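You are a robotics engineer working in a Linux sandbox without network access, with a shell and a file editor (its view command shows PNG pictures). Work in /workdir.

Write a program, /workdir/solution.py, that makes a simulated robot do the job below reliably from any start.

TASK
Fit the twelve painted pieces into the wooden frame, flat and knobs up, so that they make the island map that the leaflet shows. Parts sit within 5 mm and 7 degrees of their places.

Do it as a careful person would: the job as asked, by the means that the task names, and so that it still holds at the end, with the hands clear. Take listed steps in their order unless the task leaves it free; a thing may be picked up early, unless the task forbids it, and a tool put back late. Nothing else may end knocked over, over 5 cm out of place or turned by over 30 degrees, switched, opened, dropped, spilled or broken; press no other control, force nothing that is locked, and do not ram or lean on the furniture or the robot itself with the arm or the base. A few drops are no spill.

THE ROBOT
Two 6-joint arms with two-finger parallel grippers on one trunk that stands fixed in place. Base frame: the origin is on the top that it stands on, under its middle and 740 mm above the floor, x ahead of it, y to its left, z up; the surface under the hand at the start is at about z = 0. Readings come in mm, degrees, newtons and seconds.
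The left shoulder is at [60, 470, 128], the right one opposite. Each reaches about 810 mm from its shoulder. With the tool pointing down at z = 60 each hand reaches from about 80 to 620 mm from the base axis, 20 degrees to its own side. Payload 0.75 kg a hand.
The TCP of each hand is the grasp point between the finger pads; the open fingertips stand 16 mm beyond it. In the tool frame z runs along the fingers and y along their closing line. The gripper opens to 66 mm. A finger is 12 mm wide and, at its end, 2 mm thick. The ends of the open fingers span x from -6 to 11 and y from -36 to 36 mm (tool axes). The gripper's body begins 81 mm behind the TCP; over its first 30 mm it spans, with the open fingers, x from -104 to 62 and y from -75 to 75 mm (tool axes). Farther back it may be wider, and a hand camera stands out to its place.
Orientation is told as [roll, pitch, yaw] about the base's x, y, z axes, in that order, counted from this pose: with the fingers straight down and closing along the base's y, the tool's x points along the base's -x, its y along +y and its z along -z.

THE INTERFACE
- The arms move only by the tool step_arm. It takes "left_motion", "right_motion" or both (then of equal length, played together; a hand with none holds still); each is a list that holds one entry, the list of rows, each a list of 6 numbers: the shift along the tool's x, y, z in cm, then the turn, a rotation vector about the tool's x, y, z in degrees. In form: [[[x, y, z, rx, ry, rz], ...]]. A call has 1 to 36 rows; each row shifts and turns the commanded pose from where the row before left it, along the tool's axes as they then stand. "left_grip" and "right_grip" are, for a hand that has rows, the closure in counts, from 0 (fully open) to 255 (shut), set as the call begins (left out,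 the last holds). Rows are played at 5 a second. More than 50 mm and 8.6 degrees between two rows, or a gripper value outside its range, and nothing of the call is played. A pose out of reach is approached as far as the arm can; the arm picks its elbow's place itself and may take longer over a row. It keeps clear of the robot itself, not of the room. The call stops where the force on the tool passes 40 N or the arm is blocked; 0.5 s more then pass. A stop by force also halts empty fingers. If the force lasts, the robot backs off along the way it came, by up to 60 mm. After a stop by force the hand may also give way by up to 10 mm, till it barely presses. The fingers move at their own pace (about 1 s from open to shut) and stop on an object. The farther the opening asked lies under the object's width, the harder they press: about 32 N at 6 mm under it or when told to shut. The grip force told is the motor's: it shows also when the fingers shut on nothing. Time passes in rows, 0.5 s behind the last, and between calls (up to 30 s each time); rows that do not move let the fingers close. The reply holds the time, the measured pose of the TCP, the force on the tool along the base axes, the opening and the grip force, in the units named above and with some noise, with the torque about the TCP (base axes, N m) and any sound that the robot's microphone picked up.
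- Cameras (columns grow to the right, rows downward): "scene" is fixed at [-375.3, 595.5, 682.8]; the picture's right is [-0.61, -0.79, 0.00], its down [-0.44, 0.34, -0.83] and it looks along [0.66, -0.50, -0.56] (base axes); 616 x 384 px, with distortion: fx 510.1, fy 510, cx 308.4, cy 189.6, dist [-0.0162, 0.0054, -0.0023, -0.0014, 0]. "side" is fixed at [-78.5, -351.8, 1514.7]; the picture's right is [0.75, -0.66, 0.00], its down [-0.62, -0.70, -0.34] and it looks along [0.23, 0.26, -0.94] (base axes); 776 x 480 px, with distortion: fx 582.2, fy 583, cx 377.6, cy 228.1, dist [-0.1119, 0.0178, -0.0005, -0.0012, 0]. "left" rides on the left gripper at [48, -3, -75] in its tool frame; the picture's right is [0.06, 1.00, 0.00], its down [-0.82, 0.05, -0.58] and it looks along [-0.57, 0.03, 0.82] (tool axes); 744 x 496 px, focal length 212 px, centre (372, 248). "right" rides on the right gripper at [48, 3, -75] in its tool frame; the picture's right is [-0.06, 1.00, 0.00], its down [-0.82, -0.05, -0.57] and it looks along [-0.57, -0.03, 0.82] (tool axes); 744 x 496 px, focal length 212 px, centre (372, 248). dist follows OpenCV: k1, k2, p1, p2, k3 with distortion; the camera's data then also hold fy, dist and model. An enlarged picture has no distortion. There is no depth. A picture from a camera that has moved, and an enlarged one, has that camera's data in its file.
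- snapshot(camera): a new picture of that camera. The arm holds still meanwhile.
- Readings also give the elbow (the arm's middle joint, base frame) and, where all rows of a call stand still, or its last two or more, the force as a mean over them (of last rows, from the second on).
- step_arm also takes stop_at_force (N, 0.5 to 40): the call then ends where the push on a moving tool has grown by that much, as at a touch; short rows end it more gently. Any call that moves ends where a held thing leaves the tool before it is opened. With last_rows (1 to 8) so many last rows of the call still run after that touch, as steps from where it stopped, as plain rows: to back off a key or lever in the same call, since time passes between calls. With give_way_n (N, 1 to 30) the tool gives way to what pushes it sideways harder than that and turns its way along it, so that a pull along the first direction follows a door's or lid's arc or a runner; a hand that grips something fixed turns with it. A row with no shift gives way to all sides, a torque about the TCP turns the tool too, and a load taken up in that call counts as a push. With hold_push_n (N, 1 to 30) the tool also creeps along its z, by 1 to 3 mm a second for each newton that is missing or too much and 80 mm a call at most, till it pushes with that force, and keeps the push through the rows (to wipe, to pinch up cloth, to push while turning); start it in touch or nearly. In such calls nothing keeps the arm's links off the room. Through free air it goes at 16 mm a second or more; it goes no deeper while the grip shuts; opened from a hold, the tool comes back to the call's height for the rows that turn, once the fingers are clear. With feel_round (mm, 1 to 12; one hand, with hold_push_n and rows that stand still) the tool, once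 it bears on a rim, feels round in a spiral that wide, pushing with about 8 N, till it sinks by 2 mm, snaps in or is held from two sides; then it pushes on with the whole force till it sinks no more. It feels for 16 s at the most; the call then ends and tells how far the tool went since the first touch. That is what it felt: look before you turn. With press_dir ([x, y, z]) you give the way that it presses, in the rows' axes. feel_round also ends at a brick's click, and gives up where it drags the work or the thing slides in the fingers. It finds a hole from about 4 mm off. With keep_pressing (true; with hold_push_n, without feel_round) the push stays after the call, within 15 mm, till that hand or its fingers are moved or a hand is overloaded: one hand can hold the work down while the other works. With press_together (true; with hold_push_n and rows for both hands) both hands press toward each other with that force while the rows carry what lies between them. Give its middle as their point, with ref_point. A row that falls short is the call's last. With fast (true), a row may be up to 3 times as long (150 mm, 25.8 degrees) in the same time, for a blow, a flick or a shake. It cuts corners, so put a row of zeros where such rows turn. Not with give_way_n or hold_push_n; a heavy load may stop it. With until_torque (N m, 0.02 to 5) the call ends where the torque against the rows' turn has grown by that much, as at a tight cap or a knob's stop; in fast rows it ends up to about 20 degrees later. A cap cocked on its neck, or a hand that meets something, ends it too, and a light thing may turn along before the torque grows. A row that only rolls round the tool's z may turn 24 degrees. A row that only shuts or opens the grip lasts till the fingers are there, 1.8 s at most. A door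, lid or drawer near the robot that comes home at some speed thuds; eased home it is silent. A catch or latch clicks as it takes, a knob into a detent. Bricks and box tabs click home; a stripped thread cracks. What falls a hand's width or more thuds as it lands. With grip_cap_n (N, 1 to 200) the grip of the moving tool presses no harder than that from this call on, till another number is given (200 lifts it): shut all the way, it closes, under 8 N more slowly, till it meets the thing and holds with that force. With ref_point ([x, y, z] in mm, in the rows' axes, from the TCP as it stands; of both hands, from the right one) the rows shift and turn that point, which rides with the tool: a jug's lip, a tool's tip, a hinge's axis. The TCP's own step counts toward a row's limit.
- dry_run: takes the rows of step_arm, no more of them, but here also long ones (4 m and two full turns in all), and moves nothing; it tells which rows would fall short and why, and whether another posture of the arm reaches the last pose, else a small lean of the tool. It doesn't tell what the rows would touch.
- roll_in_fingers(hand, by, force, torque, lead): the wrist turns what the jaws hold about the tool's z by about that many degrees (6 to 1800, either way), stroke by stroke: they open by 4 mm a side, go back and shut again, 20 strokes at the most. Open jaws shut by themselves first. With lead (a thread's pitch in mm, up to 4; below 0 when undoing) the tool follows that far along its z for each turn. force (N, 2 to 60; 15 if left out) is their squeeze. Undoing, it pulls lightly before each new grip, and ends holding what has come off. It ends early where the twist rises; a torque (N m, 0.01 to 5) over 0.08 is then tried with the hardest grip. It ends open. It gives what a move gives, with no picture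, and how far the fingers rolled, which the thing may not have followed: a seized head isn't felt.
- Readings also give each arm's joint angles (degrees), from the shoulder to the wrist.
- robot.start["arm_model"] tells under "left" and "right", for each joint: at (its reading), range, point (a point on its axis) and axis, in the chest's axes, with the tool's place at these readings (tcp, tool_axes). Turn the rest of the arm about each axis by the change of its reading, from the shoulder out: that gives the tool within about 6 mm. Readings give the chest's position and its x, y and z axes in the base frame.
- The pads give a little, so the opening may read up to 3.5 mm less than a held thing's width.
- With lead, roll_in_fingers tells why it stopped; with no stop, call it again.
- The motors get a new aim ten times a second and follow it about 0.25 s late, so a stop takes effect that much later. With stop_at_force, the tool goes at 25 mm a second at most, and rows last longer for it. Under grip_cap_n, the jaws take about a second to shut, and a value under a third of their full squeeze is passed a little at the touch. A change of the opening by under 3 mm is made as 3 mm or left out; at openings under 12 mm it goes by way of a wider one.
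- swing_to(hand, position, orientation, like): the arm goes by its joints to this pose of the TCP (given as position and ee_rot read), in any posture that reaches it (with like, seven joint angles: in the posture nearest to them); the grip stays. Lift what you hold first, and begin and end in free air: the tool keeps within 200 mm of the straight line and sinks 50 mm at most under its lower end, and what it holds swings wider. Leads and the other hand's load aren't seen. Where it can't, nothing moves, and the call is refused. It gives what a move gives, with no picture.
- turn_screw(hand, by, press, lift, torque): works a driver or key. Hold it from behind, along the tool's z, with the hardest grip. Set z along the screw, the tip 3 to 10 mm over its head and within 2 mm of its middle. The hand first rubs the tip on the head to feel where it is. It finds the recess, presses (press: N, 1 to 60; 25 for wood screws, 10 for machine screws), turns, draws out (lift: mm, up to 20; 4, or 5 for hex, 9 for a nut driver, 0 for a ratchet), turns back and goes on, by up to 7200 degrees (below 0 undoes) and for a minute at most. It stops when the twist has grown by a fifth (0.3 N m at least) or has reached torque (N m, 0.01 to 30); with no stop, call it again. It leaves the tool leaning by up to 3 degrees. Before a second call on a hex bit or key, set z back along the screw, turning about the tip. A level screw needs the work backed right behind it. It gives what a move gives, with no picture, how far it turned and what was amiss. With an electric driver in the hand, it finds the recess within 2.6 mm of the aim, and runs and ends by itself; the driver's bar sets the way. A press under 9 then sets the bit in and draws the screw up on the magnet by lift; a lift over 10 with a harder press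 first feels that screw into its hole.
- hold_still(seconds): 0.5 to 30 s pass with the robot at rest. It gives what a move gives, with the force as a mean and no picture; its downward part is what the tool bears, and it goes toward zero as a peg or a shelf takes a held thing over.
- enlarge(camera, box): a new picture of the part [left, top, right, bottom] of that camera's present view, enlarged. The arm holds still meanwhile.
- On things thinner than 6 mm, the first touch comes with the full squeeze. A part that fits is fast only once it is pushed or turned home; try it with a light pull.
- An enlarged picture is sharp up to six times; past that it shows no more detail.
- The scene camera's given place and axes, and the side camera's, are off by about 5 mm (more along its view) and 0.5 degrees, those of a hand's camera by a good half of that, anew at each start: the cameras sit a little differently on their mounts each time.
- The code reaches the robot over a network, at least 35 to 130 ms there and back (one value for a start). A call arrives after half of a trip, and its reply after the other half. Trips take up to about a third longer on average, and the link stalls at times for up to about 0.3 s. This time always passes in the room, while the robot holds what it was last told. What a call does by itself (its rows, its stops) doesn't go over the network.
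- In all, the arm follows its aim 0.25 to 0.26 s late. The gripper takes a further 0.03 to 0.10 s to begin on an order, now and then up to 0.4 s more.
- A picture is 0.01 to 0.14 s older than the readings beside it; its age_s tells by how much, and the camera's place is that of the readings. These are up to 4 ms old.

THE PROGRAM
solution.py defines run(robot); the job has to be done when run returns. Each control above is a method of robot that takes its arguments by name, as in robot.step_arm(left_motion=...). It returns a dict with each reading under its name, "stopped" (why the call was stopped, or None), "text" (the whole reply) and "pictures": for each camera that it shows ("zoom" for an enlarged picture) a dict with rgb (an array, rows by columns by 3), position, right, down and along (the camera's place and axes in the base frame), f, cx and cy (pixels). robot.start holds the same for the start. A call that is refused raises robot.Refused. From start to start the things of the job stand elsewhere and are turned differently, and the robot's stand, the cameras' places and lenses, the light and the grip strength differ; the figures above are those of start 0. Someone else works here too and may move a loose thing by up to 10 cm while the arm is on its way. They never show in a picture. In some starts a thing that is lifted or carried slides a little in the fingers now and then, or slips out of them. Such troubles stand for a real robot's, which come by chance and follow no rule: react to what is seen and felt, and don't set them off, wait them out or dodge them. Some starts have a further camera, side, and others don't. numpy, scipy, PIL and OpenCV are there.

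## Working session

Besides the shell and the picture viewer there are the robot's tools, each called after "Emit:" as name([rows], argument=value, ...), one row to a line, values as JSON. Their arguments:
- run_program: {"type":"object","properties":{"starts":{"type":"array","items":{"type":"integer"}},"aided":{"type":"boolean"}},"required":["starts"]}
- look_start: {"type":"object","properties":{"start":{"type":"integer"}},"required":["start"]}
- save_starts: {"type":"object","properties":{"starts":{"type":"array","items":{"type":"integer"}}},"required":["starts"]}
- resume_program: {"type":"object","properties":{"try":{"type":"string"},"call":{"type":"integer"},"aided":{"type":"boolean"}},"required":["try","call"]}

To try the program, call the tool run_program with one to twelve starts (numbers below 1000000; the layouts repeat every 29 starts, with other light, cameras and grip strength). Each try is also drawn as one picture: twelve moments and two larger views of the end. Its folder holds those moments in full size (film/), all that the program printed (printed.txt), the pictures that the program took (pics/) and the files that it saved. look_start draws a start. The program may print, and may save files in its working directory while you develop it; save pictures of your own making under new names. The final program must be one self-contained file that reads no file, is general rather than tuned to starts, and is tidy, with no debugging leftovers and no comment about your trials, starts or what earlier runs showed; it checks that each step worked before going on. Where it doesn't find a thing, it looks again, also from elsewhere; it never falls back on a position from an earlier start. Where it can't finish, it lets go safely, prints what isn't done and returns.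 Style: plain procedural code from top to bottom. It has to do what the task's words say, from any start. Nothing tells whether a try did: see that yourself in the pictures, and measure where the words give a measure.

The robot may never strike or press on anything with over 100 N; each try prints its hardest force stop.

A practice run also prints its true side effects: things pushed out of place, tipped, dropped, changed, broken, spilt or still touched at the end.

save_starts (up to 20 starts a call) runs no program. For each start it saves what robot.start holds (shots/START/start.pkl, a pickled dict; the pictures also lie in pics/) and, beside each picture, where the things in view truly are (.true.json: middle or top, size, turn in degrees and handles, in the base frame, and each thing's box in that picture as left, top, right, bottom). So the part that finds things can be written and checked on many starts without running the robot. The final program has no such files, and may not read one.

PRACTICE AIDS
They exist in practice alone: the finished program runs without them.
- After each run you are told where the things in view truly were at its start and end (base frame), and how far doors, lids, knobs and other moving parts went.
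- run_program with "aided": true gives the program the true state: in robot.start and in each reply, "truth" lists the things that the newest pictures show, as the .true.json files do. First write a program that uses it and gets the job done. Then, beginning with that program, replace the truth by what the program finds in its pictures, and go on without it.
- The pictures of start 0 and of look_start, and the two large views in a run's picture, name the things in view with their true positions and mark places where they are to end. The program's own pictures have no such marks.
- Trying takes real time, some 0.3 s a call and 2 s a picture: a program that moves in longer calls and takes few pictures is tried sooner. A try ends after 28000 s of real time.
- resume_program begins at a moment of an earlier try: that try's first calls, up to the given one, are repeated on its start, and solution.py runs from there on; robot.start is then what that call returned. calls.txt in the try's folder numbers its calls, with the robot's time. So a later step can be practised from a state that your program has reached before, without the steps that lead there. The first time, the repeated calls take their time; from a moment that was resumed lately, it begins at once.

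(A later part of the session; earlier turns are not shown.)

Emit:
run_program(starts=[2025,2026,2027,2028,2029,2030,2031,2032,2033,2034,2035,2036])

```text
start 2025: the program ran to its end; ended at 993 s after 1026 calls; force stops 0; side effects: none; picture: runs/039_start2025/film.png
truly, at the start (base frame, mm): map piece middle [402.0, -208.0, 14.0], turned -124.0 degrees; map piece middle [282.0, 333.0, 14.0], turned 111.0 degrees; map piece middle [189.0, -467.0, 14.0], turned 76.0 degrees; map piece middle [392.0, 203.0, 14.0], turned -16.0 degrees; map piece middle [515.0, -297.0, 14.0], turned -32.0 degrees; map piece middle [266.0, 477.0, 14.0], turned 170.0 degrees; map piece middle [213.0, 188.0, 14.0], turned 82.0 degrees; map piece middle [487.0, -415.0, 14.0], turned -48.0 degrees; map piece middle [149.0, -135.0, 14.0], turned -89.0 degrees; map piece middle [561.0, 332.0, 14.0], turned -121.0 degrees; map piece middle [411.0, 313.0, 14.0], turned -111.0 degrees; map piece middle [236.0, -240.0, 14.0], turned 173.0 degrees; puzzle frame middle [357.0, -10.0, 12.0], turned -90.0 degrees; map puzzle leaflet middle [604.0, 25.0, 133.0], turned -90.0 degrees
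truly, at the end (base frame, mm): map piece middle [413.0, 71.0, 30.0], turned -90.0 degrees; map piece middle [408.0, 22.0, 30.0], turned -90.0 degrees; map piece middle [414.0, -29.0, 30.0], turned -90.0 degrees; map piece middle [408.0, -88.0, 30.0], turned -90.0 degrees; map piece middle [358.0, 73.0, 30.0], turned -90.0 degrees; map piece middle [351.0, 17.0, 30.0], turned -90.0 degrees; map piece middle [373.0, -42.0, 30.0], turned -90.0 degrees; map piece middle [351.0, -92.0, 30.0], turned -90.0 degrees; map piece middle [306.0, 66.0, 30.0], turned -90.0 degrees; map piece middle [301.0, 5.0, 30.0], turned -90.0 degrees; map piece middle [310.0, -40.0, 30.0], turned -90.0 degrees; map piece middle [299.0, -86.0, 30.0], turned -90.0 degrees; model tree middle [337.0, 788.0, 22.0], turned -90.0 degrees; model tree middle [277.0, 788.0, 22.0], turned -90.0 degrees; model tree middle [397.0, 788.0, 22.0], turned -90.0 degrees; model tree middle [457.0, 788.0, 22.0], turned -90.0 degrees
Trouble: piece 1 of row 1 is not held by its knob
Trouble: piece 4 of row 3 does not lie flat at its place
All twelve pieces lie in place.

start 2026: the program ran to its end; ended at 878 s after 950 calls; force stops 0; side effects: none; picture: runs/039_start2026/film.png
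truly, at the start (base frame, mm): map piece middle [200.0, -306.0, 14.0], turned 12.0 degrees; map piece middle [119.0, 312.0, 14.0], turned 47.0 degrees; map piece middle [300.0, -528.0, 14.0], turned 17.0 degrees; map piece middle [399.0, 145.0, 14.0], turned 10.0 degrees; map piece middle [291.0, -375.0, 14.0], turned 41.0 degrees; map piece middle [258.0, 392.0, 14.0], turned 31.0 degrees; map piece middle [332.0, 255.0, 14.0], turned -57.0 degrees; map piece middle [431.0, -469.0, 14.0], turned -55.0 degrees; map piece middle [457.0, -351.0, 14.0], turned -88.0 degrees; map piece middle [442.0, 392.0, 14.0], turned -6.0 degrees; map piece middle [482.0, 239.0, 14.0], turned 85.0 degrees; map piece middle [360.0, -280.0, 14.0], turned -69.0 degrees; puzzle frame middle [307.0, -60.0, 12.0], turned -90.0 degrees; map puzzle leaflet middle [566.0, -76.0, 133.0], turned -89.0 degrees
truly, at the end (base frame, mm): map piece middle [363.0, 21.0, 30.0], turned -90.0 degrees; map piece middle [358.0, -27.0, 30.0], turned -90.0 degrees; map piece middle [364.0, -78.0, 30.0], turned -90.0 degrees; map piece middle [358.0, -137.0, 30.0], turned -90.0 degrees; map piece middle [308.0, 23.0, 30.0], turned -90.0 degrees; map piece middle [301.0, -32.0, 30.0], turned -90.0 degrees; map piece middle [323.0, -91.0, 30.0], turned -90.0 degrees; map piece middle [302.0, -141.0, 30.0], turned -90.0 degrees; map piece middle [256.0, 17.0, 30.0], turned -90.0 degrees; map piece middle [251.0, -44.0, 30.0], turned -90.0 degrees; map piece middle [260.0, -91.0, 30.0], turned -90.0 degrees; map piece middle [250.0, -137.0, 30.0], turned -90.0 degrees; model tree middle [287.0, 738.0, 22.0], turned -90.0 degrees; model tree middle [347.0, 738.0, 22.0], turned -90.0 degrees; model tree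 middle [227.0, 738.0, 22.0], turned -90.0 degrees; model tree middle [407.0, 738.0, 22.0], turned -90.0 degrees
All twelve pieces lie in place.

start 2027: the program ran to its end; ended at 744 s after 836 calls; force stops 0; side effects: none; picture: runs/039_start2027/film.png
truly, at the start (base frame, mm): map piece middle [238.0, -477.0, 14.0], turned -176.0 degrees; map piece middle [100.0, 343.0, 14.0], turned -60.0 degrees; map piece middle [21.0, -274.0, 14.0], turned -72.0 degrees; map piece middle [193.0, 157.0, 14.0], turned -4.0 degrees; map piece middle [378.0, -368.0, 14.0], turned -54.0 degrees; map piece middle [245.0, 342.0, 14.0], turned 158.0 degrees; map piece middle [231.0, 240.0, 14.0], turned 1.0 degrees; map piece middle [388.0, -504.0, 14.0], turned -6.0 degrees; map piece middle [165.0, -335.0, 14.0], turned -67.0 degrees; map piece middle [406.0, 378.0, 14.0], turned -6.0 degrees; map piece middle [64.0, 230.0, 14.0], turned -156.0 degrees; map piece middle [260.0, -289.0, 14.0], turned 155.0 degrees; map puzzle leaflet middle [430.0, 24.0, 133.0], turned -88.0 degrees; puzzle frame middle [207.0, -60.0, 12.0], turned -90.0 degrees
truly, at the end (base frame, mm): map piece middle [263.0, 21.0, 30.0], turned -90.0 degrees; map piece middle [258.0, -27.0, 30.0], turned -90.0 degrees; map piece middle [264.0, -79.0, 30.0], turned -90.0 degrees; map piece middle [258.0, -138.0, 30.0], turned -90.0 degrees; map piece middle [208.0, 23.0, 30.0], turned -90.0 degrees; map piece middle [201.0, -32.0, 30.0], turned -90.0 degrees; map piece middle [223.0, -93.0, 30.0], turned -90.0 degrees; map piece middle [201.0, -141.0, 30.0], turned -90.0 degrees; map piece middle [155.0, 17.0, 30.0], turned -90.0 degrees; map piece middle [151.0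, -44.0, 30.0], turned -90.0 degrees; map piece middle [161.0, -88.0, 30.0], turned -90.0 degrees; map piece middle [149.0, -137.0, 30.0], turned -90.0 degrees; model tree middle [247.0, 738.0, 22.0], turned -90.0 degrees; model tree middle [187.0, 738.0, 22.0], turned -90.0 degrees; model tree middle [127.0, 738.0, 22.0], turned -90.0 degrees; puzzle frame middle [207.0, -60.0, 12.0], turned -90.0 degrees
All twelve pieces lie in place.

start 2028: the program ran to its end; ended at 872 s after 942 calls; force stops 0; side effects: none; picture: runs/039_start2028/film.png
truly, at the start (base frame, mm): map piece middle [269.0, -415.0, 14.0], turned 155.0 degrees; map piece middle [233.0, 326.0, 14.0], turned -95.0 degrees; map piece middle [363.0, -312.0, 14.0], turned -125.0 degrees; map piece middle [575.0, 353.0, 14.0], turned 42.0 degrees; map piece middle [566.0, -364.0, 14.0], turned -38.0 degrees; map piece middle [127.0, 326.0, 14.0], turned -169.0 degrees; map piece middle [195.0, 147.0, 14.0], turned 10.0 degrees; map piece middle [511.0, -472.0, 14.0], turned -140.0 degrees; map piece middle [115.0, -7.0, 14.0], turned 2.0 degrees; map piece middle [468.0, 409.0, 14.0], turned 104.0 degrees; map piece middle [361.0, 169.0, 14.0], turned 37.0 degrees; map piece middle [220.0, -332.0, 14.0], turned 85.0 degrees; puzzle frame middle [307.0, -60.0, 12.0], turned -90.0 degrees; map puzzle leaflet middle [576.0, -60.0, 133.0], turned -90.0 degrees; model tree middle [407.0, 738.0, 22.0], turned -90.0 degrees; model tree middle [347.0, 738.0, 22.0], turned -90.0 degrees
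truly, at the end (base frame, mm): map piece middle [363.0, 22.0, 30.0], turned -90.0 degrees; map piece middle [358.0, -27.0, 30.0], turned -90.0 degrees; map piece middle [364.0, -78.0, 30.0], turned -90.0 degrees; map piece middle [358.0, -138.0, 30.0], turned -90.0 degrees; map piece middle [307.0, 23.0, 30.0], turned -90.0 degrees; map piece middle [301.0, -32.0, 30.0], turned -90.0 degrees; map piece middle [323.0, -91.0, 30.0], turned -90.0 degrees; map piece middle [302.0, -140.0, 30.0], turned -90.0 degrees; map piece middle [255.0, 17.0, 30.0], turned -90.0 degrees; map piece middle [251.0, -43.0, 30.0], turned -90.0 degrees; map piece middle [261.0, -88.0, 30.0], turned -90.0 degrees; map piece middle [249.0, -135.0, 30.0], turned -90.0 degrees; model tree middle [287.0, 738.0, 22.0], turned -90.0 degrees; model tree middle [347.0, 738.0, 22.0], turned -90.0 degrees; model tree middle [227.0, 738.0, 22.0], turned -90.0 degrees; model tree middle [407.0, 738.0, 22.0], turned -90.0 degrees
All twelve pieces lie in place.

start 2029: the program ran to its end; ended at 908 s after 956 calls; force stops 0; side effects: none; picture: runs/039_start2029/film.png
truly, at the start (base frame, mm): map piece middle [288.0, -215.0, 14.0], turned 63.0 degrees; map piece middle [234.0, 360.0, 14.0], turned 69.0 degrees; map piece middle [36.0, -327.0, 14.0], turned -87.0 degrees; map piece middle [295.0, 226.0, 14.0], turned -5.0 degrees; map piece middle [509.0, -296.0, 14.0], turned 23.0 degrees; map piece middle [400.0, 417.0, 14.0], turned -57.0 degrees; map piece middle [160.0, 191.0, 14.0], turned -126.0 degrees; map piece middle [252.0, -474.0, 14.0], turned 6.0 degrees; map piece middle [286.0, -375.0, 14.0], turned -59.0 degrees; map piece middle [333.0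, 530.0, 14.0], turned -180.0 degrees; map piece middle [439.0, 309.0, 14.0], turned 50.0 degrees; map piece middle [403.0, -387.0, 14.0], turned 44.0 degrees; puzzle frame middle [257.0, -10.0, 12.0], turned -90.0 degrees
truly, at the end (base frame, mm): map piece middle [313.0, 71.0, 30.0], turned -90.0 degrees; map piece middle [308.0, 22.0, 30.0], turned -90.0 degrees; map piece middle [314.0, -29.0, 30.0], turned -90.0 degrees; map piece middle [308.0, -89.0, 30.0], turned -90.0 degrees; map piece middle [257.0, 73.0, 30.0], turned -90.0 degrees; map piece middle [251.0, 17.0, 30.0], turned -90.0 degrees; map piece middle [273.0, -44.0, 30.0], turned -90.0 degrees; map piece middle [252.0, -92.0, 30.0], turned -90.0 degrees; map piece middle [205.0, 67.0, 30.0], turned -90.0 degrees; map piece middle [201.0, 5.0, 30.0], turned -90.0 degrees; map piece middle [210.0, -41.0, 30.0], turned -90.0 degrees; map piece middle [199.0, -87.0, 30.0], turned -90.0 degrees
All twelve pieces lie in place.

start 2030: the program ran to its end; ended at 887 s after 1021 calls; force stops 0; side effects: none; picture: runs/039_start2030/film.png
truly, at the start (base frame, mm): map piece middle [378.0, -249.0, 14.0], turned 56.0 degrees; map piece middle [213.0, 127.0, 14.0], turned -134.0 degrees; map piece middle [212.0, -441.0, 14.0], turned -15.0 degrees; map piece middle [389.0, 131.0, 14.0], turned 35.0 degrees; map piece middle [374.0, -400.0, 14.0], turned -146.0 degrees; map piece middle [200.0, 339.0, 14.0], turned 96.0 degrees; map piece middle [505.0, 339.0, 14.0], turned 92.0 degrees; map piece middle [391.0, -522.0, 14.0], turned -152.0 degrees; map piece middle [126.0, -212.0, 14.0], turned 90.0 degrees; map piece middle [153.0, 248.0, 14.0], turned -76.0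 degrees; map piece middle [398.0, 288.0, 14.0], turned -24.0 degrees; map piece middle [170.0, -320.0, 14.0], turned -142.0 degrees; puzzle frame middle [307.0, -60.0, 12.0], turned -90.0 degrees; map puzzle leaflet middle [564.0, -55.0, 133.0], turned -94.0 degrees
truly, at the end (base frame, mm): map piece middle [363.0, 21.0, 30.0], turned -90.0 degrees; map piece middle [358.0, -27.0, 30.0], turned -90.0 degrees; map piece middle [364.0, -78.0, 30.0], turned -90.0 degrees; map piece middle [358.0, -137.0, 30.0], turned -90.0 degrees; map piece middle [307.0, 23.0, 30.0], turned -90.0 degrees; map piece middle [301.0, -32.0, 30.0], turned -90.0 degrees; map piece middle [323.0, -92.0, 30.0], turned -90.0 degrees; map piece middle [302.0, -142.0, 30.0], turned -90.0 degrees; map piece middle [256.0, 15.0, 30.0], turned -90.0 degrees; map piece middle [251.0, -44.0, 30.0], turned -90.0 degrees; map piece middle [261.0, -89.0, 30.0], turned -90.0 degrees; map piece middle [249.0, -137.0, 30.0], turned -90.0 degrees; model tree middle [347.0, 738.0, 22.0], turned -90.0 degrees; model tree middle [287.0, 738.0, 22.0], turned -90.0 degrees; model tree middle [407.0, 738.0, 22.0], turned -90.0 degrees; model tree middle [227.0, 738.0, 22.0], turned -90.0 degrees
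Trouble: piece 3 of row 1 does not lie flat at its place
Trouble: piece 3 of row 3 is not held by its knob
All twelve pieces lie in place.

start 2031: the program ran to its end; ended at 891 s after 932 calls; force stops 0; side effects: none; picture: runs/039_start2031/film.png
truly, at the start (base frame, mm): map piece middle [474.0, -321.0, 14.0], turned -34.0 degrees; map piece middle [472.0, 253.0, 14.0], turned 128.0 degrees; map piece middle [198.0, -264.0, 14.0], turned -73.0 degrees; map piece middle [373.0, 151.0, 14.0], turned 24.0 degrees; map piece middle [247.0, -430.0, 14.0], turned 18.0 degrees; map piece middle [239.0, 267.0, 14.0], turned -66.0 degrees; map piece middle [149.0, 31.0, 14.0], turned 7.0 degrees; map piece middle [469.0, -573.0, 14.0], turned 64.0 degrees; map piece middle [366.0, -328.0, 14.0], turned 12.0 degrees; map piece middle [388.0, 371.0, 14.0], turned 56.0 degrees; map piece middle [601.0, 365.0, 14.0], turned -175.0 degrees; map piece middle [439.0, -419.0, 14.0], turned 164.0 degrees; puzzle frame middle [357.0, -60.0, 12.0], turned -90.0 degrees; map puzzle leaflet middle [602.0, -55.0, 133.0], turned -93.0 degrees
truly, at the end (base frame, mm): map piece middle [413.0, 22.0, 30.0], turned -90.0 degrees; map piece middle [408.0, -27.0, 30.0], turned -90.0 degrees; map piece middle [414.0, -78.0, 30.0], turned -90.0 degrees; map piece middle [409.0, -137.0, 30.0], turned -90.0 degrees; map piece middle [358.0, 23.0, 30.0], turned -90.0 degrees; map piece middle [352.0, -32.0, 30.0], turned -90.0 degrees; map piece middle [374.0, -92.0, 30.0], turned -90.0 degrees; map piece middle [352.0, -141.0, 30.0], turned -90.0 degrees; map piece middle [307.0, 17.0, 30.0], turned -90.0 degrees; map piece middle [301.0, -43.0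, 30.0], turned -90.0 degrees; map piece middle [311.0, -89.0, 30.0], turned -90.0 degrees; map piece middle [300.0, -136.0, 30.0], turned -90.0 degrees; model tree middle [337.0, 738.0, 22.0], turned -90.0 degrees; model tree middle [277.0, 738.0, 22.0], turned -90.0 degrees; model tree middle [397.0, 738.0, 22.0], turned -90.0 degrees; model tree middle [457.0, 738.0, 22.0], turned -90.0 degrees
All twelve pieces lie in place.

start 2032: the program ran to its end; ended at 855 s after 935 calls; force stops 0; side effects: none; picture: runs/039_start2032/film.png
truly, at the start (base frame, mm): map piece middle [411.0, -218.0, 14.0], turned -87.0 degrees; map piece middle [336.0, 299.0, 14.0], turned 146.0 degrees; map piece middle [390.0, -402.0, 14.0], turned -154.0 degrees; map piece middle [382.0, 202.0, 14.0], turned -8.0 degrees; map piece middle [232.0, -498.0, 14.0], turned 124.0 degrees; map piece middle [433.0, 500.0, 14.0], turned -42.0 degrees; map piece middle [153.0, 142.0, 14.0], turned 100.0 degrees; map piece middle [254.0, -285.0, 14.0], turned 0.0 degrees; map piece middle [84.0, -166.0, 14.0], turned -91.0 degrees; map piece middle [308.0, 411.0, 14.0], turned 144.0 degrees; map piece middle [485.0, 303.0, 14.0], turned -92.0 degrees; map piece middle [449.0, -506.0, 14.0], turned 107.0 degrees; puzzle frame middle [307.0, -10.0, 12.0], turned -90.0 degrees; map puzzle leaflet middle [579.0, -42.0, 133.0], turned -89.0 degrees
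truly, at the end (base frame, mm): map piece middle [363.0, 71.0, 30.0], turned -90.0 degrees; map piece middle [358.0, 22.0, 30.0], turned -90.0 degrees; map piece middle [364.0, -30.0, 30.0], turned -90.0 degrees; map piece middle [358.0, -88.0, 30.0], turned -90.0 degrees; map piece middle [308.0, 72.0, 30.0], turned -90.0 degrees; map piece middle [301.0, 16.0, 30.0], turned -90.0 degrees; map piece middle [323.0, -44.0, 30.0], turned -90.0 degrees; map piece middle [302.0, -92.0, 30.0], turned -90.0 degrees; map piece middle [256.0, 66.0, 30.0], turned -90.0 degrees; map piece middle [251.0, 5.0, 30.0], turned -90.0 degrees; map piece middle [260.0, -41.0, 30.0], turned -90.0 degrees; map piece middle [249.0, -87.0, 30.0], turned -90.0 degrees; model tree middle [287.0, 788.0, 22.0], turned -90.0 degrees; model tree middle [347.0, 788.0, 22.0], turned -90.0 degrees; model tree middle [227.0, 788.0, 22.0], turned -90.0 degrees; model tree middle [407.0, 788.0, 22.0], turned -90.0 degrees
Trouble: piece 1 of row 1 is not held by its knob
All twelve pieces lie in place.

start 2033: the program ran to its end; ended at 965 s after 1039 calls; force stops 0; side effects: none; picture: runs/039_start2033/film.png
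truly, at the start (base frame, mm): map piece middle [366.0, -344.0, 14.0], turned 84.0 degrees; map piece middle [271.0, 204.0, 14.0], turned -118.0 degrees; map piece middle [248.0, -319.0, 14.0], turned -133.0 degrees; map piece middle [424.0, 126.0, 14.0], turned -105.0 degrees; map piece middle [495.0, -369.0, 14.0], turned 16.0 degrees; map piece middle [183.0, 344.0, 14.0], turned -32.0 degrees; map piece middle [162.0, -10.0, 14.0], turned -2.0 degrees; map piece middle [474.0, -502.0, 14.0], turned 165.0 degrees; map piece middle [406.0, -242.0, 14.0], turned 77.0 degrees; map piece middle [523.0, 408.0, 14.0], turned -91.0 degrees; map piece middle [417.0, 262.0, 14.0], turned -41.0 degrees; map piece middle [350.0, -534.0, 14.0], turned 91.0 degrees; puzzle frame middle [357.0, -60.0, 12.0], turned -90.0 degrees; map puzzle leaflet middle [584.0, -50.0, 133.0], turned -90.0 degrees
truly, at the end (base frame, mm): map piece middle [413.0, 21.0, 30.0], turned -90.0 degrees; map piece middle [408.0, -27.0, 30.0], turned -90.0 degrees; map piece middle [414.0, -79.0, 30.0], turned -90.0 degrees; map piece middle [408.0, -138.0, 30.0], turned -90.0 degrees; map piece middle [358.0, 23.0, 30.0], turned -90.0 degrees; map piece middle [351.0, -32.0, 30.0], turned -90.0 degrees; map piece middle [372.0, -92.0, 30.0], turned -90.0 degrees; map piece middle [352.0, -140.0, 30.0], turned -90.0 degrees; map piece middle [306.0, 17.0, 30.0], turned -90.0 degrees; map piece middle [303.0, -44.0, 30.0], turned -90.0 degrees; map piece middle [311.0, -90.0, 30.0], turned -90.0 degrees; map piece middle [299.0, -136.0, 30.0], turned -90.0 degrees; model tree middle [277.0, 738.0, 22.0], turned -90.0 degrees; model tree middle [337.0, 738.0, 22.0], turned -90.0 degrees; model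 tree middle [397.0, 738.0, 22.0], turned -90.0 degrees; model tree middle [457.0, 738.0, 22.0], turned -90.0 degrees
Trouble: piece 4 of row 1 is not held by its knob
All twelve pieces lie in place.

start 2034: the program ran to its end; ended at 908 s after 1033 calls; force stops 0; side effects: none; picture: runs/039_start2034/film.png
truly, at the start (base frame, mm): map piece middle [513.0, -474.0, 14.0], turned -130.0 degrees; map piece middle [163.0, 310.0, 14.0], turned -173.0 degrees; map piece middle [237.0, -474.0, 14.0], turned 44.0 degrees; map piece middle [441.0, 240.0, 14.0], turned -160.0 degrees; map piece middle [80.0, -195.0, 14.0], turned 71.0 degrees; map piece middle [254.0, 474.0, 14.0], turned -166.0 degrees; map piece middle [211.0, 200.0, 14.0], turned -17.0 degrees; map piece middle [457.0, -289.0, 14.0], turned -102.0 degrees; map piece middle [176.0, -147.0, 14.0], turned 7.0 degrees; map piece middle [628.0, 344.0, 14.0], turned 178.0 degrees; map piece middle [363.0, 423.0, 14.0], turned -149.0 degrees; map piece middle [313.0, -223.0, 14.0], turned 176.0 degrees; puzzle frame middle [357.0, -10.0, 12.0], turned -90.0 degrees; map puzzle leaflet middle [623.0, 4.0, 133.0], turned -92.0 degrees
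truly, at the end (base frame, mm): map piece middle [413.0, 71.0, 30.0], turned -90.0 degrees; map piece middle [408.0, 21.0, 30.0], turned -90.0 degrees; map piece middle [414.0, -30.0, 30.0], turned -90.0 degrees; map piece middle [408.0, -88.0, 30.0], turned -90.0 degrees; map piece middle [358.0, 73.0, 30.0], turned -90.0 degrees; map piece middle [351.0, 16.0, 30.0], turned -90.0 degrees; map piece middle [373.0, -43.0, 30.0], turned -90.0 degrees; map piece middle [351.0, -92.0, 30.0], turned -90.0 degrees; map piece middle [305.0, 66.0, 30.0], turned -90.0 degrees; map piece middle [301.0, 5.0, 30.0], turned -90.0 degrees; map piece middle [310.0, -40.0, 30.0], turned -90.0 degrees; map piece middle [299.0, -87.0, 30.0], turned -90.0 degrees; model tree middle [337.0, 788.0, 22.0], turned -90.0 degrees; model tree middle [277.0, 788.0, 22.0], turned -90.0 degrees; model tree middle [397.0, 788.0, 22.0], turned -90.0 degrees; model tree middle [457.0, 788.0, 22.0], turned -90.0 degrees
All twelve pieces lie in place.

start 2035: the program ran to its end; ended at 872 s after 913 calls; force stops 0; side effects: none; picture: runs/039_start2035/film.png
truly, at the start (base frame, mm): map piece middle [301.0, -210.0, 14.0], turned 110.0 degrees; map piece middle [107.0, 255.0, 14.0], turned 76.0 degrees; map piece middle [59.0, -314.0, 14.0], turned -81.0 degrees; map piece middle [311.0, 203.0, 14.0], turned -1.0 degrees; map piece middle [158.0, -237.0, 14.0], turned -86.0 degrees; map piece middle [240.0, 376.0, 14.0], turned -136.0 degrees; map piece middle [209.0, 249.0, 14.0], turned -81.0 degrees; map piece middle [448.0, -478.0, 14.0], turned -126.0 degrees; map piece middle [94.0, 74.0, 14.0], turned 74.0 degrees; map piece middle [433.0, 431.0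, 14.0], turned -144.0 degrees; map piece middle [483.0, 298.0, 14.0], turned -91.0 degrees; map piece middle [328.0, -336.0, 14.0], turned -130.0 degrees; puzzle frame middle [257.0, -10.0, 12.0], turned -90.0 degrees; map puzzle leaflet middle [507.0, -38.0, 133.0], turned -85.0 degrees
truly, at the end (base frame, mm): map piece middle [313.0, 71.0, 30.0], turned -90.0 degrees; map piece middle [308.0, 22.0, 30.0], turned -90.0 degrees; map piece middle [314.0, -30.0, 30.0], turned -90.0 degrees; map piece middle [308.0, -88.0, 30.0], turned -90.0 degrees; map piece middle [258.0, 72.0, 30.0], turned -90.0 degrees; map piece middle [251.0, 17.0, 30.0], turned -90.0 degrees; map piece middle [272.0, -43.0, 30.0], turned -90.0 degrees; map piece middle [252.0, -91.0, 30.0], turned -90.0 degrees; map piece middle [205.0, 66.0, 30.0], turned -90.0 degrees; map piece middle [201.0, 5.0, 30.0], turned -90.0 degrees; map piece middle [211.0, -41.0, 30.0], turned -90.0 degrees; map piece middle [199.0, -87.0, 30.0], turned -90.0 degrees; model tree middle [297.0, 788.0, 22.0], turned -90.0 degrees; model tree middle [357.0, 788.0, 22.0], turned -90.0 degrees; model tree middle [237.0, 788.0, 22.0], turned -90.0 degrees; model tree middle [177.0, 788.0, 22.0], turned -90.0 degrees
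All twelve pieces lie in place.

start 2036: the program ran to its end; ended at 921 s after 951 calls; force stops 0; side effects: none; picture: runs/039_start2036/film.png
truly, at the start (base frame, mm): map piece middle [545.0, -292.0, 14.0], turned -42.0 degrees; map piece middle [98.0, 58.0, 14.0], turned 91.0 degrees; map piece middle [379.0, -340.0, 14.0], turned 132.0 degrees; map piece middle [445.0, 313.0, 14.0], turned -62.0 degrees; map piece middle [374.0, -211.0, 14.0], turned -19.0 degrees; map piece middle [197.0, 493.0, 14.0], turned 166.0 degrees; map piece middle [430.0, 204.0, 14.0], turned -98.0 degrees; map piece middle [380.0, -470.0, 14.0], turned 83.0 degrees; map piece middle [266.0, -407.0, 14.0], turned 91.0 degrees; map piece middle [262.0, 347.0, 14.0], turned 121.0 degrees; map piece middle [513.0, 470.0, 14.0], turned 126.0 degrees; map piece middle [185.0, -166.0, 14.0], turned -90.0 degrees; puzzle frame middle [357.0, -10.0, 12.0], turned -90.0 degrees; map puzzle leaflet middle [598.0, -5.0, 133.0], turned -88.0 degrees
truly, at the end (base frame, mm): map piece middle [413.0, 70.0, 30.0], turned -90.0 degrees; map piece middle [408.0, 21.0, 30.0], turned -90.0 degrees; map piece middle [414.0, -30.0, 30.0], turned -90.0 degrees; map piece middle [408.0, -89.0, 30.0], turned -90.0 degrees; map piece middle [357.0, 72.0, 30.0], turned -90.0 degrees; map piece middle [351.0, 16.0, 30.0], turned -90.0 degrees; map piece middle [373.0, -44.0, 30.0], turned -90.0 degrees; map piece middle [351.0, -92.0, 30.0], turned -90.0 degrees; map piece middle [305.0, 66.0, 30.0], turned -90.0 degrees; map piece middle [301.0, 4.0, 30.0], turned -90.0 degrees; map piece middle [310.0, -41.0, 30.0], turned -90.0 degrees; map piece middle [299.0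, -86.0, 30.0], turned -90.0 degrees; model tree middle [337.0, 788.0, 22.0], turned -90.0 degrees; model tree middle [277.0, 788.0, 22.0], turned -90.0 degrees; model tree middle [397.0, 788.0, 22.0], turned -90.0 degrees; model tree middle [457.0, 788.0, 22.0], turned -90.0 degrees
All twelve pieces lie in place.
```

```bash
cd /workdir && sed -n 1,420p solution.py
```

```text
"""Fit the twelve pieces of the island map into their wooden frame.

The hand cameras find the frame, the leaflet and the pieces. Each piece is taken by its knob,
measured in the fingers, lowered into its gap and slid against its neighbours, row by row as
the leaflet shows.

Lengths are in mm, angles in degrees, and poses are 4 x 4 matrices. The frame's axes run along
the map (x to its right, y to its top) from the middle of its underside. A piece has the same
axes, from the point of its underside below the knob.
"""
from itertools import islice, product
from types import SimpleNamespace

import cv2
import numpy as np
from numpy.linalg import inv, norm
from scipy.ndimage import gaussian_filter1d
from scipy.optimize import least_squares
from scipy.spatial.transform import Rotation

# The leaflet's map, one letter to CELL mm, and each letter's colour as log(R/G) and log(B/G)
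# against the table top.
CELL = 3.0
MAP = """
~~~~~~~~~~~~~~~~~~~~~~~~~~~~~~~~~~~~~~~~~~~~~~~~~~~~~~~~~~~~~~~~~~~~~~~~
~~~~~~~~~~~~~~~~~~~~~~~~~~~~~~~~~~~~~~~~~~~~~~~~~~~~~~~~~~~~~~~~~~~~~~~~
~~~~~~*~~~~~~~~~~~~~~~~~~~~~--~~~~~~~~~~~~~~~~~~~~~~~~~~~~~~~~~~~~~~~~~~
~~~~~**~~~~~~~~~~~~~~~~~~~-------~~~~~~~~~~~~~~~~~~~~~~~~~~~~~~~pp~~~~~~
~~~~~***~~~~~~~~~~~~~~-------------~~~~~~~~~~~~~~~~~~~~~~~~~~~~pppppp~~~
~~~~****~~~~~~~~~----------......----~~~~~~~~~~~~~~~~~~~~~~~~~~pppppp~~~
~~~~****~~~~~~~~--------...........----~~~~~~~~~~~~~~~~~~~~~~~~pppppp~~~
~~~~rr**~~~~~~~-----.................------~~~~~~~~~~~~~~~~~~~~pppppp~~~
~~rrrrrr~~~~~~---..........,,,,,,,.....----~~~~~~~~~~~~~~~~~~~~ppp~~~~~~
~~~rrrr~~~~~~~---..........,,,,,,,,,....---~~~~~~~~~~~~~~~~~~~~~~~~~~~~~
~~~~~~~~~~~~~---....,,,,..,,,,,,,,,,,*...--~~~~~~~~~~~~~~~~~~~~~~~~~~~~~
~~~~~~~~~~~~~---...,,,,,,,,,,,*,,,,,***...-----------~~~~~~~~~~~~~~~~~~~
~~~~~~~~~~~~---...,,,,,,,,,,,**,,,,AAAAA,..**....-------~~~~~~~~~~~~~~~~
~~~~~~~~~~~~--...,,,,,,,,,,,,AAA,,,AAAAA,,.**........------~~~~~~~~~~~~~
~~~~~~~~~~~---...,,,,,,,,,,,AAAAA,AAAAAAA,AAAA,,,........--~~~~~~~~~~~~~
~~~~~~~~~~~--...,,,,,,,,,,,AAAAAAAAAAAAAAAAAAAA,,*,,,.....--~~~~~~~~~~~~
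~~~~~~~~~~~--..,,,,,,,,,,,,AAAAAAAA*AAA,,AAAAAA,,**,,,,,...-~~~~~~~~~~~~
~~~~~~~~~~~--..,,,,,^,,,^,AAAAAAAAAAAA,,AAAAAAAAAAAA,,,,....---~~~~~~~~~
~~~~~~~~~~---...,,,,^,,,^^,,,,,,,,AAAAA,AAAAAAAAAAAA,,,,,....----~~~~~~~
~~~~~~~~~---....,,,^^,,^^^,,,,,,,,AAAAA,,,,,,,,AAAAAA,,,,,......--~~~~~~
~~~~~~~~---....,,,,,^,,^^^,,,,,,AAAAAAAA,,,,,,,AAAAAA,,,,,,,.....--~~~~~
~~~~~~~---....,,^,,,^^,^^^,,,,,,AAAAAAAA,,,,,,,AAAAAAA,,,,,,,....--~~~~~
~~~~~~---...,,,,^,,,^^,^^,,,,,,,,,,,,,,,,,,,,,,A,,,,,,,,,,,,,,...---~~~~
~~~~~~--...,,,,,,,,,,,,^^,,,,,,,,,,,,,,,,,,,,,,,,,,,,,,,,,,,,,...---~~~~
~~~~~~--...,,,,,,^,,,,,,,,,,,,,,,,,,,,,,,,,,,,=,,,,,,,,,,,,,,,...---~~~~
~~~~~~--...,,,,^^^^,,^,,,,,,,oooo,,,,,,,,,,=====,,,,,,rr,,,,,,...---~~~~
~~~~~~~~...,,,^^^^^,,^^,,,,,,oooooo,,,,,,,=======,,,,rrrr,,,,,...---~~~~
~~~~~~~-...,,,^^^,,,,^^^,,,,oooooooooo,,,===========,rrrr,,,,,...---~~~~
~~~~~~~--...,,,^^^,,,,^^^,,ooooooooooo,,=============**rr,,,,,,..---~~~~
~~~~~~~--...,,,^^^,,,,^^^^,ooooooooooo,,=============****,,,,,,,----~~~~
~~~~~~~---...,,,^^^^,,,,,,,,oooooooooo,,=============****,,,,,,..--~~~~~
~~~~~~~~---...,,^^^^,,,,,,,,,oooooooo,,==============****,,,,,...--~~~~~
~~~~~~~~~--...,,^^^,,,,,,,,,,ooooo,,,,,===============**=,,,,,...--~~~~~
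~~~~~~~~~---..,,,^^,,,,,,,,,,,,,,o,,,,,==================,,,,,...---~~~~
~~~~~~~~~~--...,,,,,,,,,,,,,,,,,,o,,,,,,=================,,,,,,...--~~~~
~~~~~~~~~~--...,,,,,,,^,,,,,,,,,,o,,,,,,================,,,,,,....--~~~~
~~~~~~~~~~--....,,,,,,^^,,,,,,,,oo,,,,,,,===============,,,,,,....--~~~~
~~~~~~~~~~---....,,,,,^^^,,,,,,oo,,,,,,,,,============,,,,,,.....---~~~~
~~~~~~~~~~~----...,,,,,^^,,,,,,o,,,,,,,,,,,======,,,,,,,,,......---~~~~~
~~~~~~~~~~~~----...,,,,,,,,,,,o,,,,,,,,,,,,,====,,,,,,,.......---~~~~~~~
~~~~~~~~~~~~~~---...,,,,,,,,,,o,,,,,,,,,,,,,,==,,..........---~~~~~~~~~~
~~~~~~~~~~~~~~~--....,,,,,,,,,oo,,,,,,,,,,,,,...........----~~~~~~~~~~~~
~~~~~~~~~~~~~~~---.....,,,,,,,,o,,,,,,,.......--..-----~~--~~~~~~~~~~~~~
~~~~~~~~~~~~~~~~----....,,,,,,,,o,,,,........-------~~~~~~~~~~~~~~~~~~~~
~~~~~~~~~~~~~~~~~----....,,,,,,,oo......----------~~~~~~~~~~~~~~~==~~~~~
~~~~~~~~~~~~~~~~~~----....,,,,,,o.....-----~~~~~~~~~~~~~~~~~~~~~~==~~~~~
~~~~~~~~~~~~~~~~~~~~---.......,oo..-----~~~~~~~~~~~~~~~~~~~~~~~~===~~~~~
~~~~r~~r~~r~~~~~~~~~~---.....---------~~~~~~~~~~~~~~~~~~~~~~~~~=======~~
~~~rrrrrrrr~~~~~~~~~~~---------~---~~~~~~~~~~~~~~~~~~~~~~~~~~~~~~==~~~~~
~~rrrrrrrr~~~~~~~~~~~~~--------~~~~~~~~~~~~~~~~~~~~~~~~~~~~~~~~~~==~~~~~
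~~rr~rr~rr~~~~~~~~~~~~~~----~~~~~~~~~~~~~~~~~~~~~~~~~~~~~~~~~~~~~~~~~~~~
~~~~~~~~~~~~~~~~~~~~~~~~~~~~~~~~~~~~~~~~~~~~~~~~~~~~~~~~~~~~~~~~~~~~~~~~
~~~~~~~~~~~~~~~~~~~~~~~~~~~~~~~~~~~~~~~~~~~~~~~~~~~~~~~~~~~~~~~~~~~~~~~~
~~~~~~~~~~~~~~~~~~~~~~~~~~~~~~~~~~~~~~~~~~~~~~~~~~~~~~~~~~~~~~~~~~~~~~~~
""".split()
PAINT = {
    "~": (-0.56, 0.34), "-": (-0.35, 0.22), "o": (-0.57, 0.54),    # sea, shallows, lake
    ".": (0.04, -0.24), ",": (-0.20, -0.65), "=": (0.13, -0.62),   # sand, grass, field
    "^": (-0.53, -0.24), "A": (0.11, 0.04), "*": (-0.05, 0.13),    # forest, rock, white
    "r": (0.86, -0.28), "p": (0.36, 0.59),                         # red, purple
}
# The paints that stand out from wood and table, each with the mix of R, G and B that shows it.
EDGE_CONTRASTS = {"~-o": (-1, 1, 0), ",^=": (-1, 2, -1), ".": (0, 2, -1), "A": (-2, -1, 2)}
# The map is cut midway between these points, one to a piece: far row first, left to right.
SEEDS = np.array([
    (-84.16, 58.04), (-32.93, 46.94), (21.02, 62.95), (79.98, 51.95),
    (-88.15, 1.97), (-28.92, -5.98), (36.00, 12.99), (88.06, -8.95),
    (-74.14, -55.05), (-17.94, -62.09), (30.97, -40.10), (82.03, -63.09),
])
# The pieces go in row by row. Each is slid a little off its exact place, towards the rim and
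# those before it, which leaves the play in the frame to the ones that follow.
ORDER = (0, 1, 2, 3, 4, 5, 6, 7, 8, 9, 11, 10)
PACKING = np.array([
    (-0.9, 0.9), (-1.2, 0.9), (-1.6, 0.9), (0.9, 0.9),
    (-0.9, 1.4), (0.1, 1.9), (-0.8, 2.2), (0.9, 1.8),
    (-0.9, -0.9), (0.3, -0.9), (-0.6, -0.9), (0.9, -0.9),
])
MAP_HALF = np.array([108.0, 81.0])
WOOD_INSET, PAINT_INSET = 0.42, 0.75      # of a piece's body and of its paint from the cut
THICKNESS = 8.0
FRAME_HALF = np.array([124.5, 97.5])
RIM_WIDTH, RIM_TOP, FLOOR = 16.0, 23.0, 16.0
WALL_BEHIND_FRAME = 390.0
LEAFLET_HALF_WIDTH, LEAFLET_HEIGHT, LEAFLET_LEAN = 210.0, 265.0, 30.0
LEAFLET_MAPS = ((133.5, 69.0, 0.49, 0.49), (-5.0, 77.0, 0.49, 0.42))   # middle and scale

SHOULDER = np.array([60.0, 470.0, 128.0])
FEET = (((0, 0), 60), ((60, 470), 110), ((60, -470), 110))   # pole and arms: middle and radius
UPPER_ARM, FOREARM, HAND = 305.9, 300.0, 200.0
REACH = 596.0
# Joints: azimuth, upper arm's rise, elbow's bend, forearm's roll, wrist's pitch, tool's spin.
JOINT_RANGE = np.array([(-165, 11, 0, -100, 12, -168), (165, 175, 160, 100, 122, 168)])
# How far a joint's command has to lead it against the arm's weight and against its friction:
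# a fixed part, and a part for each mm that the tool is out from the shoulder.
SAG = np.array([(0, -0.1, -0.55, 0, 0, 0), (0, 0.0023, 0, 0, 0, 0)])
FRICTION = np.array([(0.2, 0.05, 0.35, 0.15, 0.15, 0.2), (0, 0.0014, 0, 0, 0, 0)])
FINGERTIP = np.array([8.0, 33.7, 16.0])   # the open finger's corner that its camera sees
HAND_BOXES = (
    ((-22, 22), (-75, 75), (-111, -81)),    # rail
    ((-18, 18), (-50, 50), (-81, -60)),     # roots of the fingers
    ((22, 64), (-14, 14), (-95, -68)),      # camera
    ((-104, -22), (-28, 28), (-111, -81)),  # bracket
    ((-130, -50), (-28, 28), (-155, -105)),
    ((-40, 35), (-35, 35), (-200, -111)),   # wrist
)
WIDE, AJAR, SHUT = 0, 125, 255            # grip counts
MARGIN = 10.0                             # kept between the arm and anything tall
CARRY_HEIGHT = 60.0                       # of a carried piece's underside
HOVER, ENTRY, DIP = 13.0, 7.5, 3.5        # of a piece over the floor: above, at and in its gap
RELAY_COST = 6.0                          # of a change of hands, against awkward postures
MOST_STEPS, MOST_TROUBLES, MOST_VAIN_SURVEYS = 70, 20, 4


class Trouble(Exception):
    """A step did not work out as it should."""


# ---------------------------------------------------------------- poses

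def pose(turn, place):
    result = np.eye(4)
    result[:3, :3], result[:3, 3] = turn, place
    return result


def shift(x=0.0, y=0.0, z=0.0):
    return pose(np.eye(3), (x, y, z))


def turned(axes, angles):
    return pose(Rotation.from_euler(axes, angles, degrees=True).as_matrix(), 0)


def planar(x, y, yaw, z=0.0):
    return shift(x, y, z) @ turned("Z", yaw)


def twist(change):
    """The pose that a shift and a rotation vector make."""
    return pose(Rotation.from_rotvec(change[3:], degrees=True).as_matrix(), change[:3])


def untwist(frame):
    return np.r_[frame[:3, 3], Rotation.from_matrix(frame[:3, :3]).as_rotvec(degrees=True)]


def apply(frame, points):
    return np.asarray(points) @ frame[:3, :3].T + frame[:3, 3]


def heading(frame):
    return np.degrees(np.arctan2(frame[1, 0] - frame[0, 1], frame[0, 0] + frame[1, 1]))


def tilt(frame):
    return np.degrees(np.arccos(min(1.0, frame[2, 2])))


def levelled(frame, z):
    return planar(frame[0, 3], frame[1, 3], heading(frame), z)


def downward(yaw, pitch=0.0):
    """The tool pointing down; a positive pitch swings the fingers away from the camera's side."""
    return turned("ZY", (yaw, 180 - pitch))


def raised(points, z):
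    return np.concatenate([points, np.full(points.shape[:-1] + (1,), z)], axis=-1)


def by_cost(options):
    return sorted((each for each in options if each[0] < np.inf), key=lambda each: each[0])


# ---------------------------------------------------------------- shapes of the puzzle

def rectangle(half):
    return np.array([(-1, -1), (1, -1), (1, 1), (-1, 1)]) * half


def cut_normal(index, other):
    across = SEEDS[other] - SEEDS[index]
    return across / norm(across)


def cell_outline(index, inset):
    """The corners of one piece on the map, counter-clockwise."""
    corners = rectangle(MAP_HALF - inset)
    for other in set(range(len(SEEDS))) - {index}:
        beyond = (corners - (SEEDS[index] + SEEDS[other]) / 2) @ cut_normal(index, other) + inset
        kept = []
        for a, b, at_a, at_b in zip(corners, np.roll(corners, -1, 0), beyond, np.roll(beyond, -1)):
            if at_a <= 0:
                kept.append(a)
            if at_a * at_b < 0:
                kept.append(a + (b - a) * at_a / (at_a - at_b))
        corners = np.array(kept)
    return corners


def side_normals(corners):
    sides = np.roll(corners, -1, axis=-2) - corners
    return sides[..., ::-1] * (1, -1) / norm(sides, axis=-1, keepdims=True)


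def outside_by(corners, points):
    """How far points lie outside a convex outline; negative inside it."""
    return ((points[..., None, :] - corners) * side_normals(corners)).sum(-1).max(-1)


def separation(first, second):
    """The gap between two convex outlines, negative if they overlap; either may be a stack."""
    def beyond(corners, points):
        offsets = points[..., :, None, :] - corners[..., None, :, :]
        return (offsets * side_normals(corners)[..., None, :, :]).sum(-1).min(-2).max(-1)
    return np.maximum(beyond(first, second), beyond(second, first))


def laid_out(corners, places):
    """An outline as seen from above at a pose, or at each of a stack of poses."""
    return corners @ np.swapaxes(places[..., :2, :2], -1, -2) + places[..., None, :2, 3]


def outline_points(corners, end_gap):
    """Points 1 mm apart along an outline, short of its corners, and their outward normals."""
    points, normals = [], []
    for a, b, normal in zip(corners, np.roll(corners, -1, 0), side_normals(corners)):
        for along in np.arange(end_gap, norm(b - a) - end_gap):
            points.append(a + (b - a) * along / norm(b - a))
            normals.append(normal)
    return np.array(points), np.array(normals)


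def letters_at(points):
    cells = ((points * (1, -1) + MAP_HALF) // CELL).astype(int)
    cells = np.clip(cells, 0, (len(MAP[0]) - 1, len(MAP) - 1))
    return np.array([list(row) for row in MAP])[cells[..., 1], cells[..., 0]]


def paint_at(points):
    letters = letters_at(points)
    colours = np.zeros(letters.shape + (3,))
    for letter, colour in PAINT.items():
        colours[letters == letter, :2] = colour
    return colours


def grid(xs, ys):
    return np.stack(np.meshgrid(xs, ys), axis=-1)


def centred_grid(half_x, half_y):
    return grid(*(CELL * np.arange(-(half // CELL), half // CELL + 1) for half in (half_x, half_y)))


def make_pattern(colours, weights):
    """A kernel whose correlation with colour_layers is 1 less the relative squared error."""
    weights = weights[..., None]
    kernel = np.concatenate([2 * weights * colours, -weights], axis=-1)
    return (kernel / (weights * colours ** 2).sum()).astype(np.float32)


def piece_pattern(knob, outline, yaw):
    points = centred_grid(48, 48) @ turned("Z", yaw)[:2, :2]
    outside = outside_by(outline, points)
    weights = np.select([norm(points, axis=-1) < 9, outside < 0, outside < 6], [0.0, 1.0, 0.5])
    return make_pattern(paint_at(points + knob) * (outside < 0)[..., None], weights)


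def frame_pattern(yaw):
    points = centred_grid(165, 165) @ turned("Z", yaw)[:2, :2]
    outside = outside_by(rectangle(FRAME_HALF), points)
    on_rim = (outside < 0) & (outside > -RIM_WIDTH)
    weights = np.select([outside < -RIM_WIDTH, outside < 0, outside < 20], [0.0, 1.0, 0.6])
    return make_pattern(on_rim[..., None] * np.array([0.25, -0.1, -0.2]), weights)


def leaflet_pattern():
    """The leaflet's lowest 135 mm, where it shows the finished map twice."""
    points = centred_grid(LEAFLET_HALF_WIDTH, 66) + (0, 69)
    colours, weights = np.zeros(points.shape[:2] + (3,)), np.zeros(points.shape[:2])
    for x, y, *scale in LEAFLET_MAPS:
        on_map = (points - (x, y)) / scale
        outside = outside_by(rectangle(MAP_HALF), on_map)
        colours[outside < RIM_WIDTH], weights[outside < RIM_WIDTH] = (0.4, 0.0, -0.2), 1
        colours[outside < 0] = 0.8 * paint_at(on_map[outside < 0]) + (0, 0.08, 0)
    return make_pattern(colours, weights)


def make_marks(points, z, normals, contrasts, skyline=False):
    """Marks are points on a body's level edges, one to a row. The columns hold the point, the
    edge's normal, the mix of colours that falls along the normal, and whether the edge counts
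    only while the wall below it is out of sight."""
    contrasts = np.broadcast_to(contrasts, (len(points), 3))
    contrasts = contrasts / norm(contrasts, axis=1, keepdims=True)
    return np.c_[raised(points, z), raised(normals, 0), contrasts, np.full(len(points), skyline)]


def moved_marks(place, marks):
    return np.c_[apply(place, marks[:, :3]), marks[:, 3:6] @ place[:3, :3].T, marks[:, 6:]]


def rim_marks():
    outer, outward = outline_points(rectangle(FRAME_HALF), 4)
    inner, into_rim = outline_points(rectangle(FRAME_HALF - RIM_WIDTH), 6)
    return np.r_[make_marks(outer, RIM_TOP, outward, (0.8, -1, 0), skyline=True),
                 make_marks(inner, RIM_TOP, -into_rim, (0.55, -1, 0), skyline=True)]


def make_piece(index):
    cut = cell_outline(index, WOOD_INSET)
    moments = cv2.moments(cut.astype(np.float32))
    knob = np.array([moments["m10"], moments["m01"]]) / moments["m00"]
    points, normals = outline_points(cell_outline(index, PAINT_INSET), 2.5)
    letters = letters_at(np.array([points - 1.5 * normals, points + 1.5 * normals]))
    hues = [np.isin(letters, list(kinds)).all(axis=0) for kinds in EDGE_CONTRASTS]
    contrasts = np.array(list(EDGE_CONTRASTS.values()))[np.argmax(hues, axis=0)]
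    return SimpleNamespace(
        index=index, name=f"piece {index % 4 + 1} of row {index // 4 + 1}",
        knob=knob, outline=cut - knob, packing=PACKING[index],
        patterns={yaw: piece_pattern(knob, cut - knob, yaw) for yaw in range(0, 360, 8)},
        edge_marks=make_marks(points - knob, THICKNESS, normals, contrasts)[np.any(hues, axis=0)],
        paint_marks=None,   # edges within the painting, taken from the first close look
        pose=None,          # where it was last seen lying loose
        seat=None,          # its pose in the frame, once it is fitted
        last_near=None,     # where to look for it first when it is lost
        failed_grasps=[],
    )


def all_marks(piece):
    if piece.paint_marks is None:
        return piece.edge_marks
    return np.r_[piece.edge_marks, piece.paint_marks]


# ---------------------------------------------------------------- the arm's geometry

def forward(arm, joints):
    azimuth, rise, bend, roll, pitch, spin = joints
    return (shift(*arm.shoulder) @ turned("ZY", (azimuth, -rise)) @ shift(UPPER_ARM)
            @ turned("Y", bend) @ shift(FOREARM) @ turned("XYX", (roll, pitch, spin))
            @ shift(HAND) @ turned("Y", 90))


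def inverse(arm, tool):
    x, y, z = apply(tool, (0, 0, -HAND)) - arm.shoulder
    cosine = (x * x + y * y + z * z - UPPER_ARM ** 2 - FOREARM ** 2) / (2 * UPPER_ARM * FOREARM)
    bend = np.arccos(np.clip(cosine, -1, 1))
    rise = np.arctan2(z, np.hypot(x, y)) + np.arctan2(
        FOREARM * np.sin(bend), UPPER_ARM + FOREARM * np.cos(bend))
    azimuth, rise, bend = np.degrees([np.arctan2(y, x), rise, bend])
    wrist = turned("ZY", (azimuth, bend - rise)).T @ tool @ turned("Y", -90)
    return np.r_[azimuth, rise, bend, Rotation.from_matrix(wrist[:3, :3]).as_euler("XYX", True)]


def tool_pose(arm, joints=None):
    """Where the tool truly is when the joints read so; by default, now."""
    joints = arm.joints if joints is None else joints
    return shift(*arm.base_error) @ forward(arm, joints + arm.joint_error)


def joints_for(arm, tool):
    return inverse(arm, shift(*-arm.base_error) @ tool) - arm.joint_error


def read_tool(reply, side):
    turn = turned("xyz", reply[side + "_ee_rot"]) @ downward(0)
    return shift(*reply[side + "_position"]) @ turn


def camera_pose(shot):
    axes = np.column_stack([shot["right"], shot["down"], shot["along"]])
    return pose(Rotation.from_matrix(axes).as_matrix(), shot["position"])


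def make_arm(start, side, sign):
    tool, shot = read_tool(start, side), start["pictures"][side]
    arm = SimpleNamespace(
        side=side, sign=sign, shoulder=SHOULDER * (1, sign, 1),
        command=tool, halted=True,               # while halted, the command is only roughly known
        extra_lead=np.zeros(6),                  # what its small moves have shown it needs
        joint_error=np.zeros(6), base_error=np.zeros(3),
        mount=inv(tool) @ camera_pose(shot),     # the camera's pose in the tool's axes
        tint=np.ones(3),                         # the table's colour in this camera
        sightings=[], fingertips=None,           # what its calibration rests on
        piece=None, hold=None,                   # what it holds, and its pose in the tool's axes
    )
    arm.given_mount = arm.mount
    take_reading(arm, start)
    return arm


def box_points(box):
    spans = (np.linspace(low, high, int((high - low) // 30) + 2) for low, high in box)
```

```bash
cd /workdir && ls runs/039_start2025 | head -20; ls runs/039_start2025/pics | head -5; ls dev; cat dev/fpics.py; cat dev/sheet.py
```

```text
calls.txt
film
film.png
pics
printed.txt
solution.py
000_left.json
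000_left.png
000_right.json
000_right.png
000_scene.json
a_head.py
an2.py
an4.py
an5.py
an6.py
b_arm.py
ba1.py
ba2.py
ba3.py
brief.py
build.py
c_see.py
clean.py
cmap.py
col.py
crowd.py
d_find.py
drop.py
e_job.py
ed.py
exp1.py
exp2.py
final_v1.py
final_v2.py
fpics.py
fr1.py
geo.py
joints.py
leaf.py
leanset.py
learnv.py
learnv2.py
lf2.py
lib0.py
loose.py
looseset.py
looset.py
looset2.py
loosev.py
mont.py
mosaic.npy
mosaic.py
obs1.pkl
obs2.pkl
obs3.pkl
ov.py
ovl.py
paint.txt
paint2.txt
pics.py
plans.py
probe.py
pseudo.py
pseudo2.py
reach.py
replay.py
rimq.py
rimset.py
rimt.py
rimt2.py
rimt3.py
rimv.py
rockt.py
rooms.py
seeds.npy
seeds2.npy
sheet.py
show.py
slides.py
stats.py
tail.py
tips.py
trays.py
trayset.py
trayt.py
trayt2.py
trayt3.py
trayv.py
truth.py
vis0.py
voro.py
zs.py
import sys,glob,os,cv2,numpy as np
sys.path.insert(0,'/workdir/dev')
from show import *
d=sys.argv[1];calls=[l.split() for l in open(d+'/calls.txt') if l[0].isdigit()]
shots=[int(c[0]) for c in calls if c[3] in('snapshot','enlarge')]
files=sorted((f for f in glob.glob(d+'/pics/*.png') if not os.path.basename(f).startswith('000_')),key=lambda f:int(os.path.basename(f).split('_')[0]))
print(len(shots),len(files));m=dict(zip(shots,files));ims=[]
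for n in map(int,sys.argv[2:]):
    n=min(k for k in m if k>=n);im=cv2.imread(m[n])[...,::-1].copy();print(n,m[n])
    cv2.putText(im,str(n),(5,20),0,.6,(255,255,255),2);ims.append(im)
save('a.png',tile(ims,2))
import sys,glob,os,cv2,numpy as np
sys.path.insert(0,'/workdir/dev')
from show import *
d=sys.argv[1];calls=[l.split() for l in open(d+'/calls.txt') if l[0].isdigit()]
shots=[c for c in calls if c[3] in('snapshot','enlarge')]
files=sorted((f for f in glob.glob(d+'/pics/*.png') if not os.path.basename(f).startswith('000_')),key=lambda f:int(os.path.basename(f).split('_')[0]))
ims=[]
for c,f in zip(shots,files):
    if c[3]=='snapshot' and float(sys.argv[2])<float(c[1])<float(sys.argv[3]):
        im=cv2.resize(cv2.imread(f)[...,::-1],(300,200),interpolation=cv2.INTER_AREA).copy();cv2.putText(im,c[0],(5,20),0,.6,(255,255,255),2);ims.append(im)
save('a.png',tile(ims,5))
```

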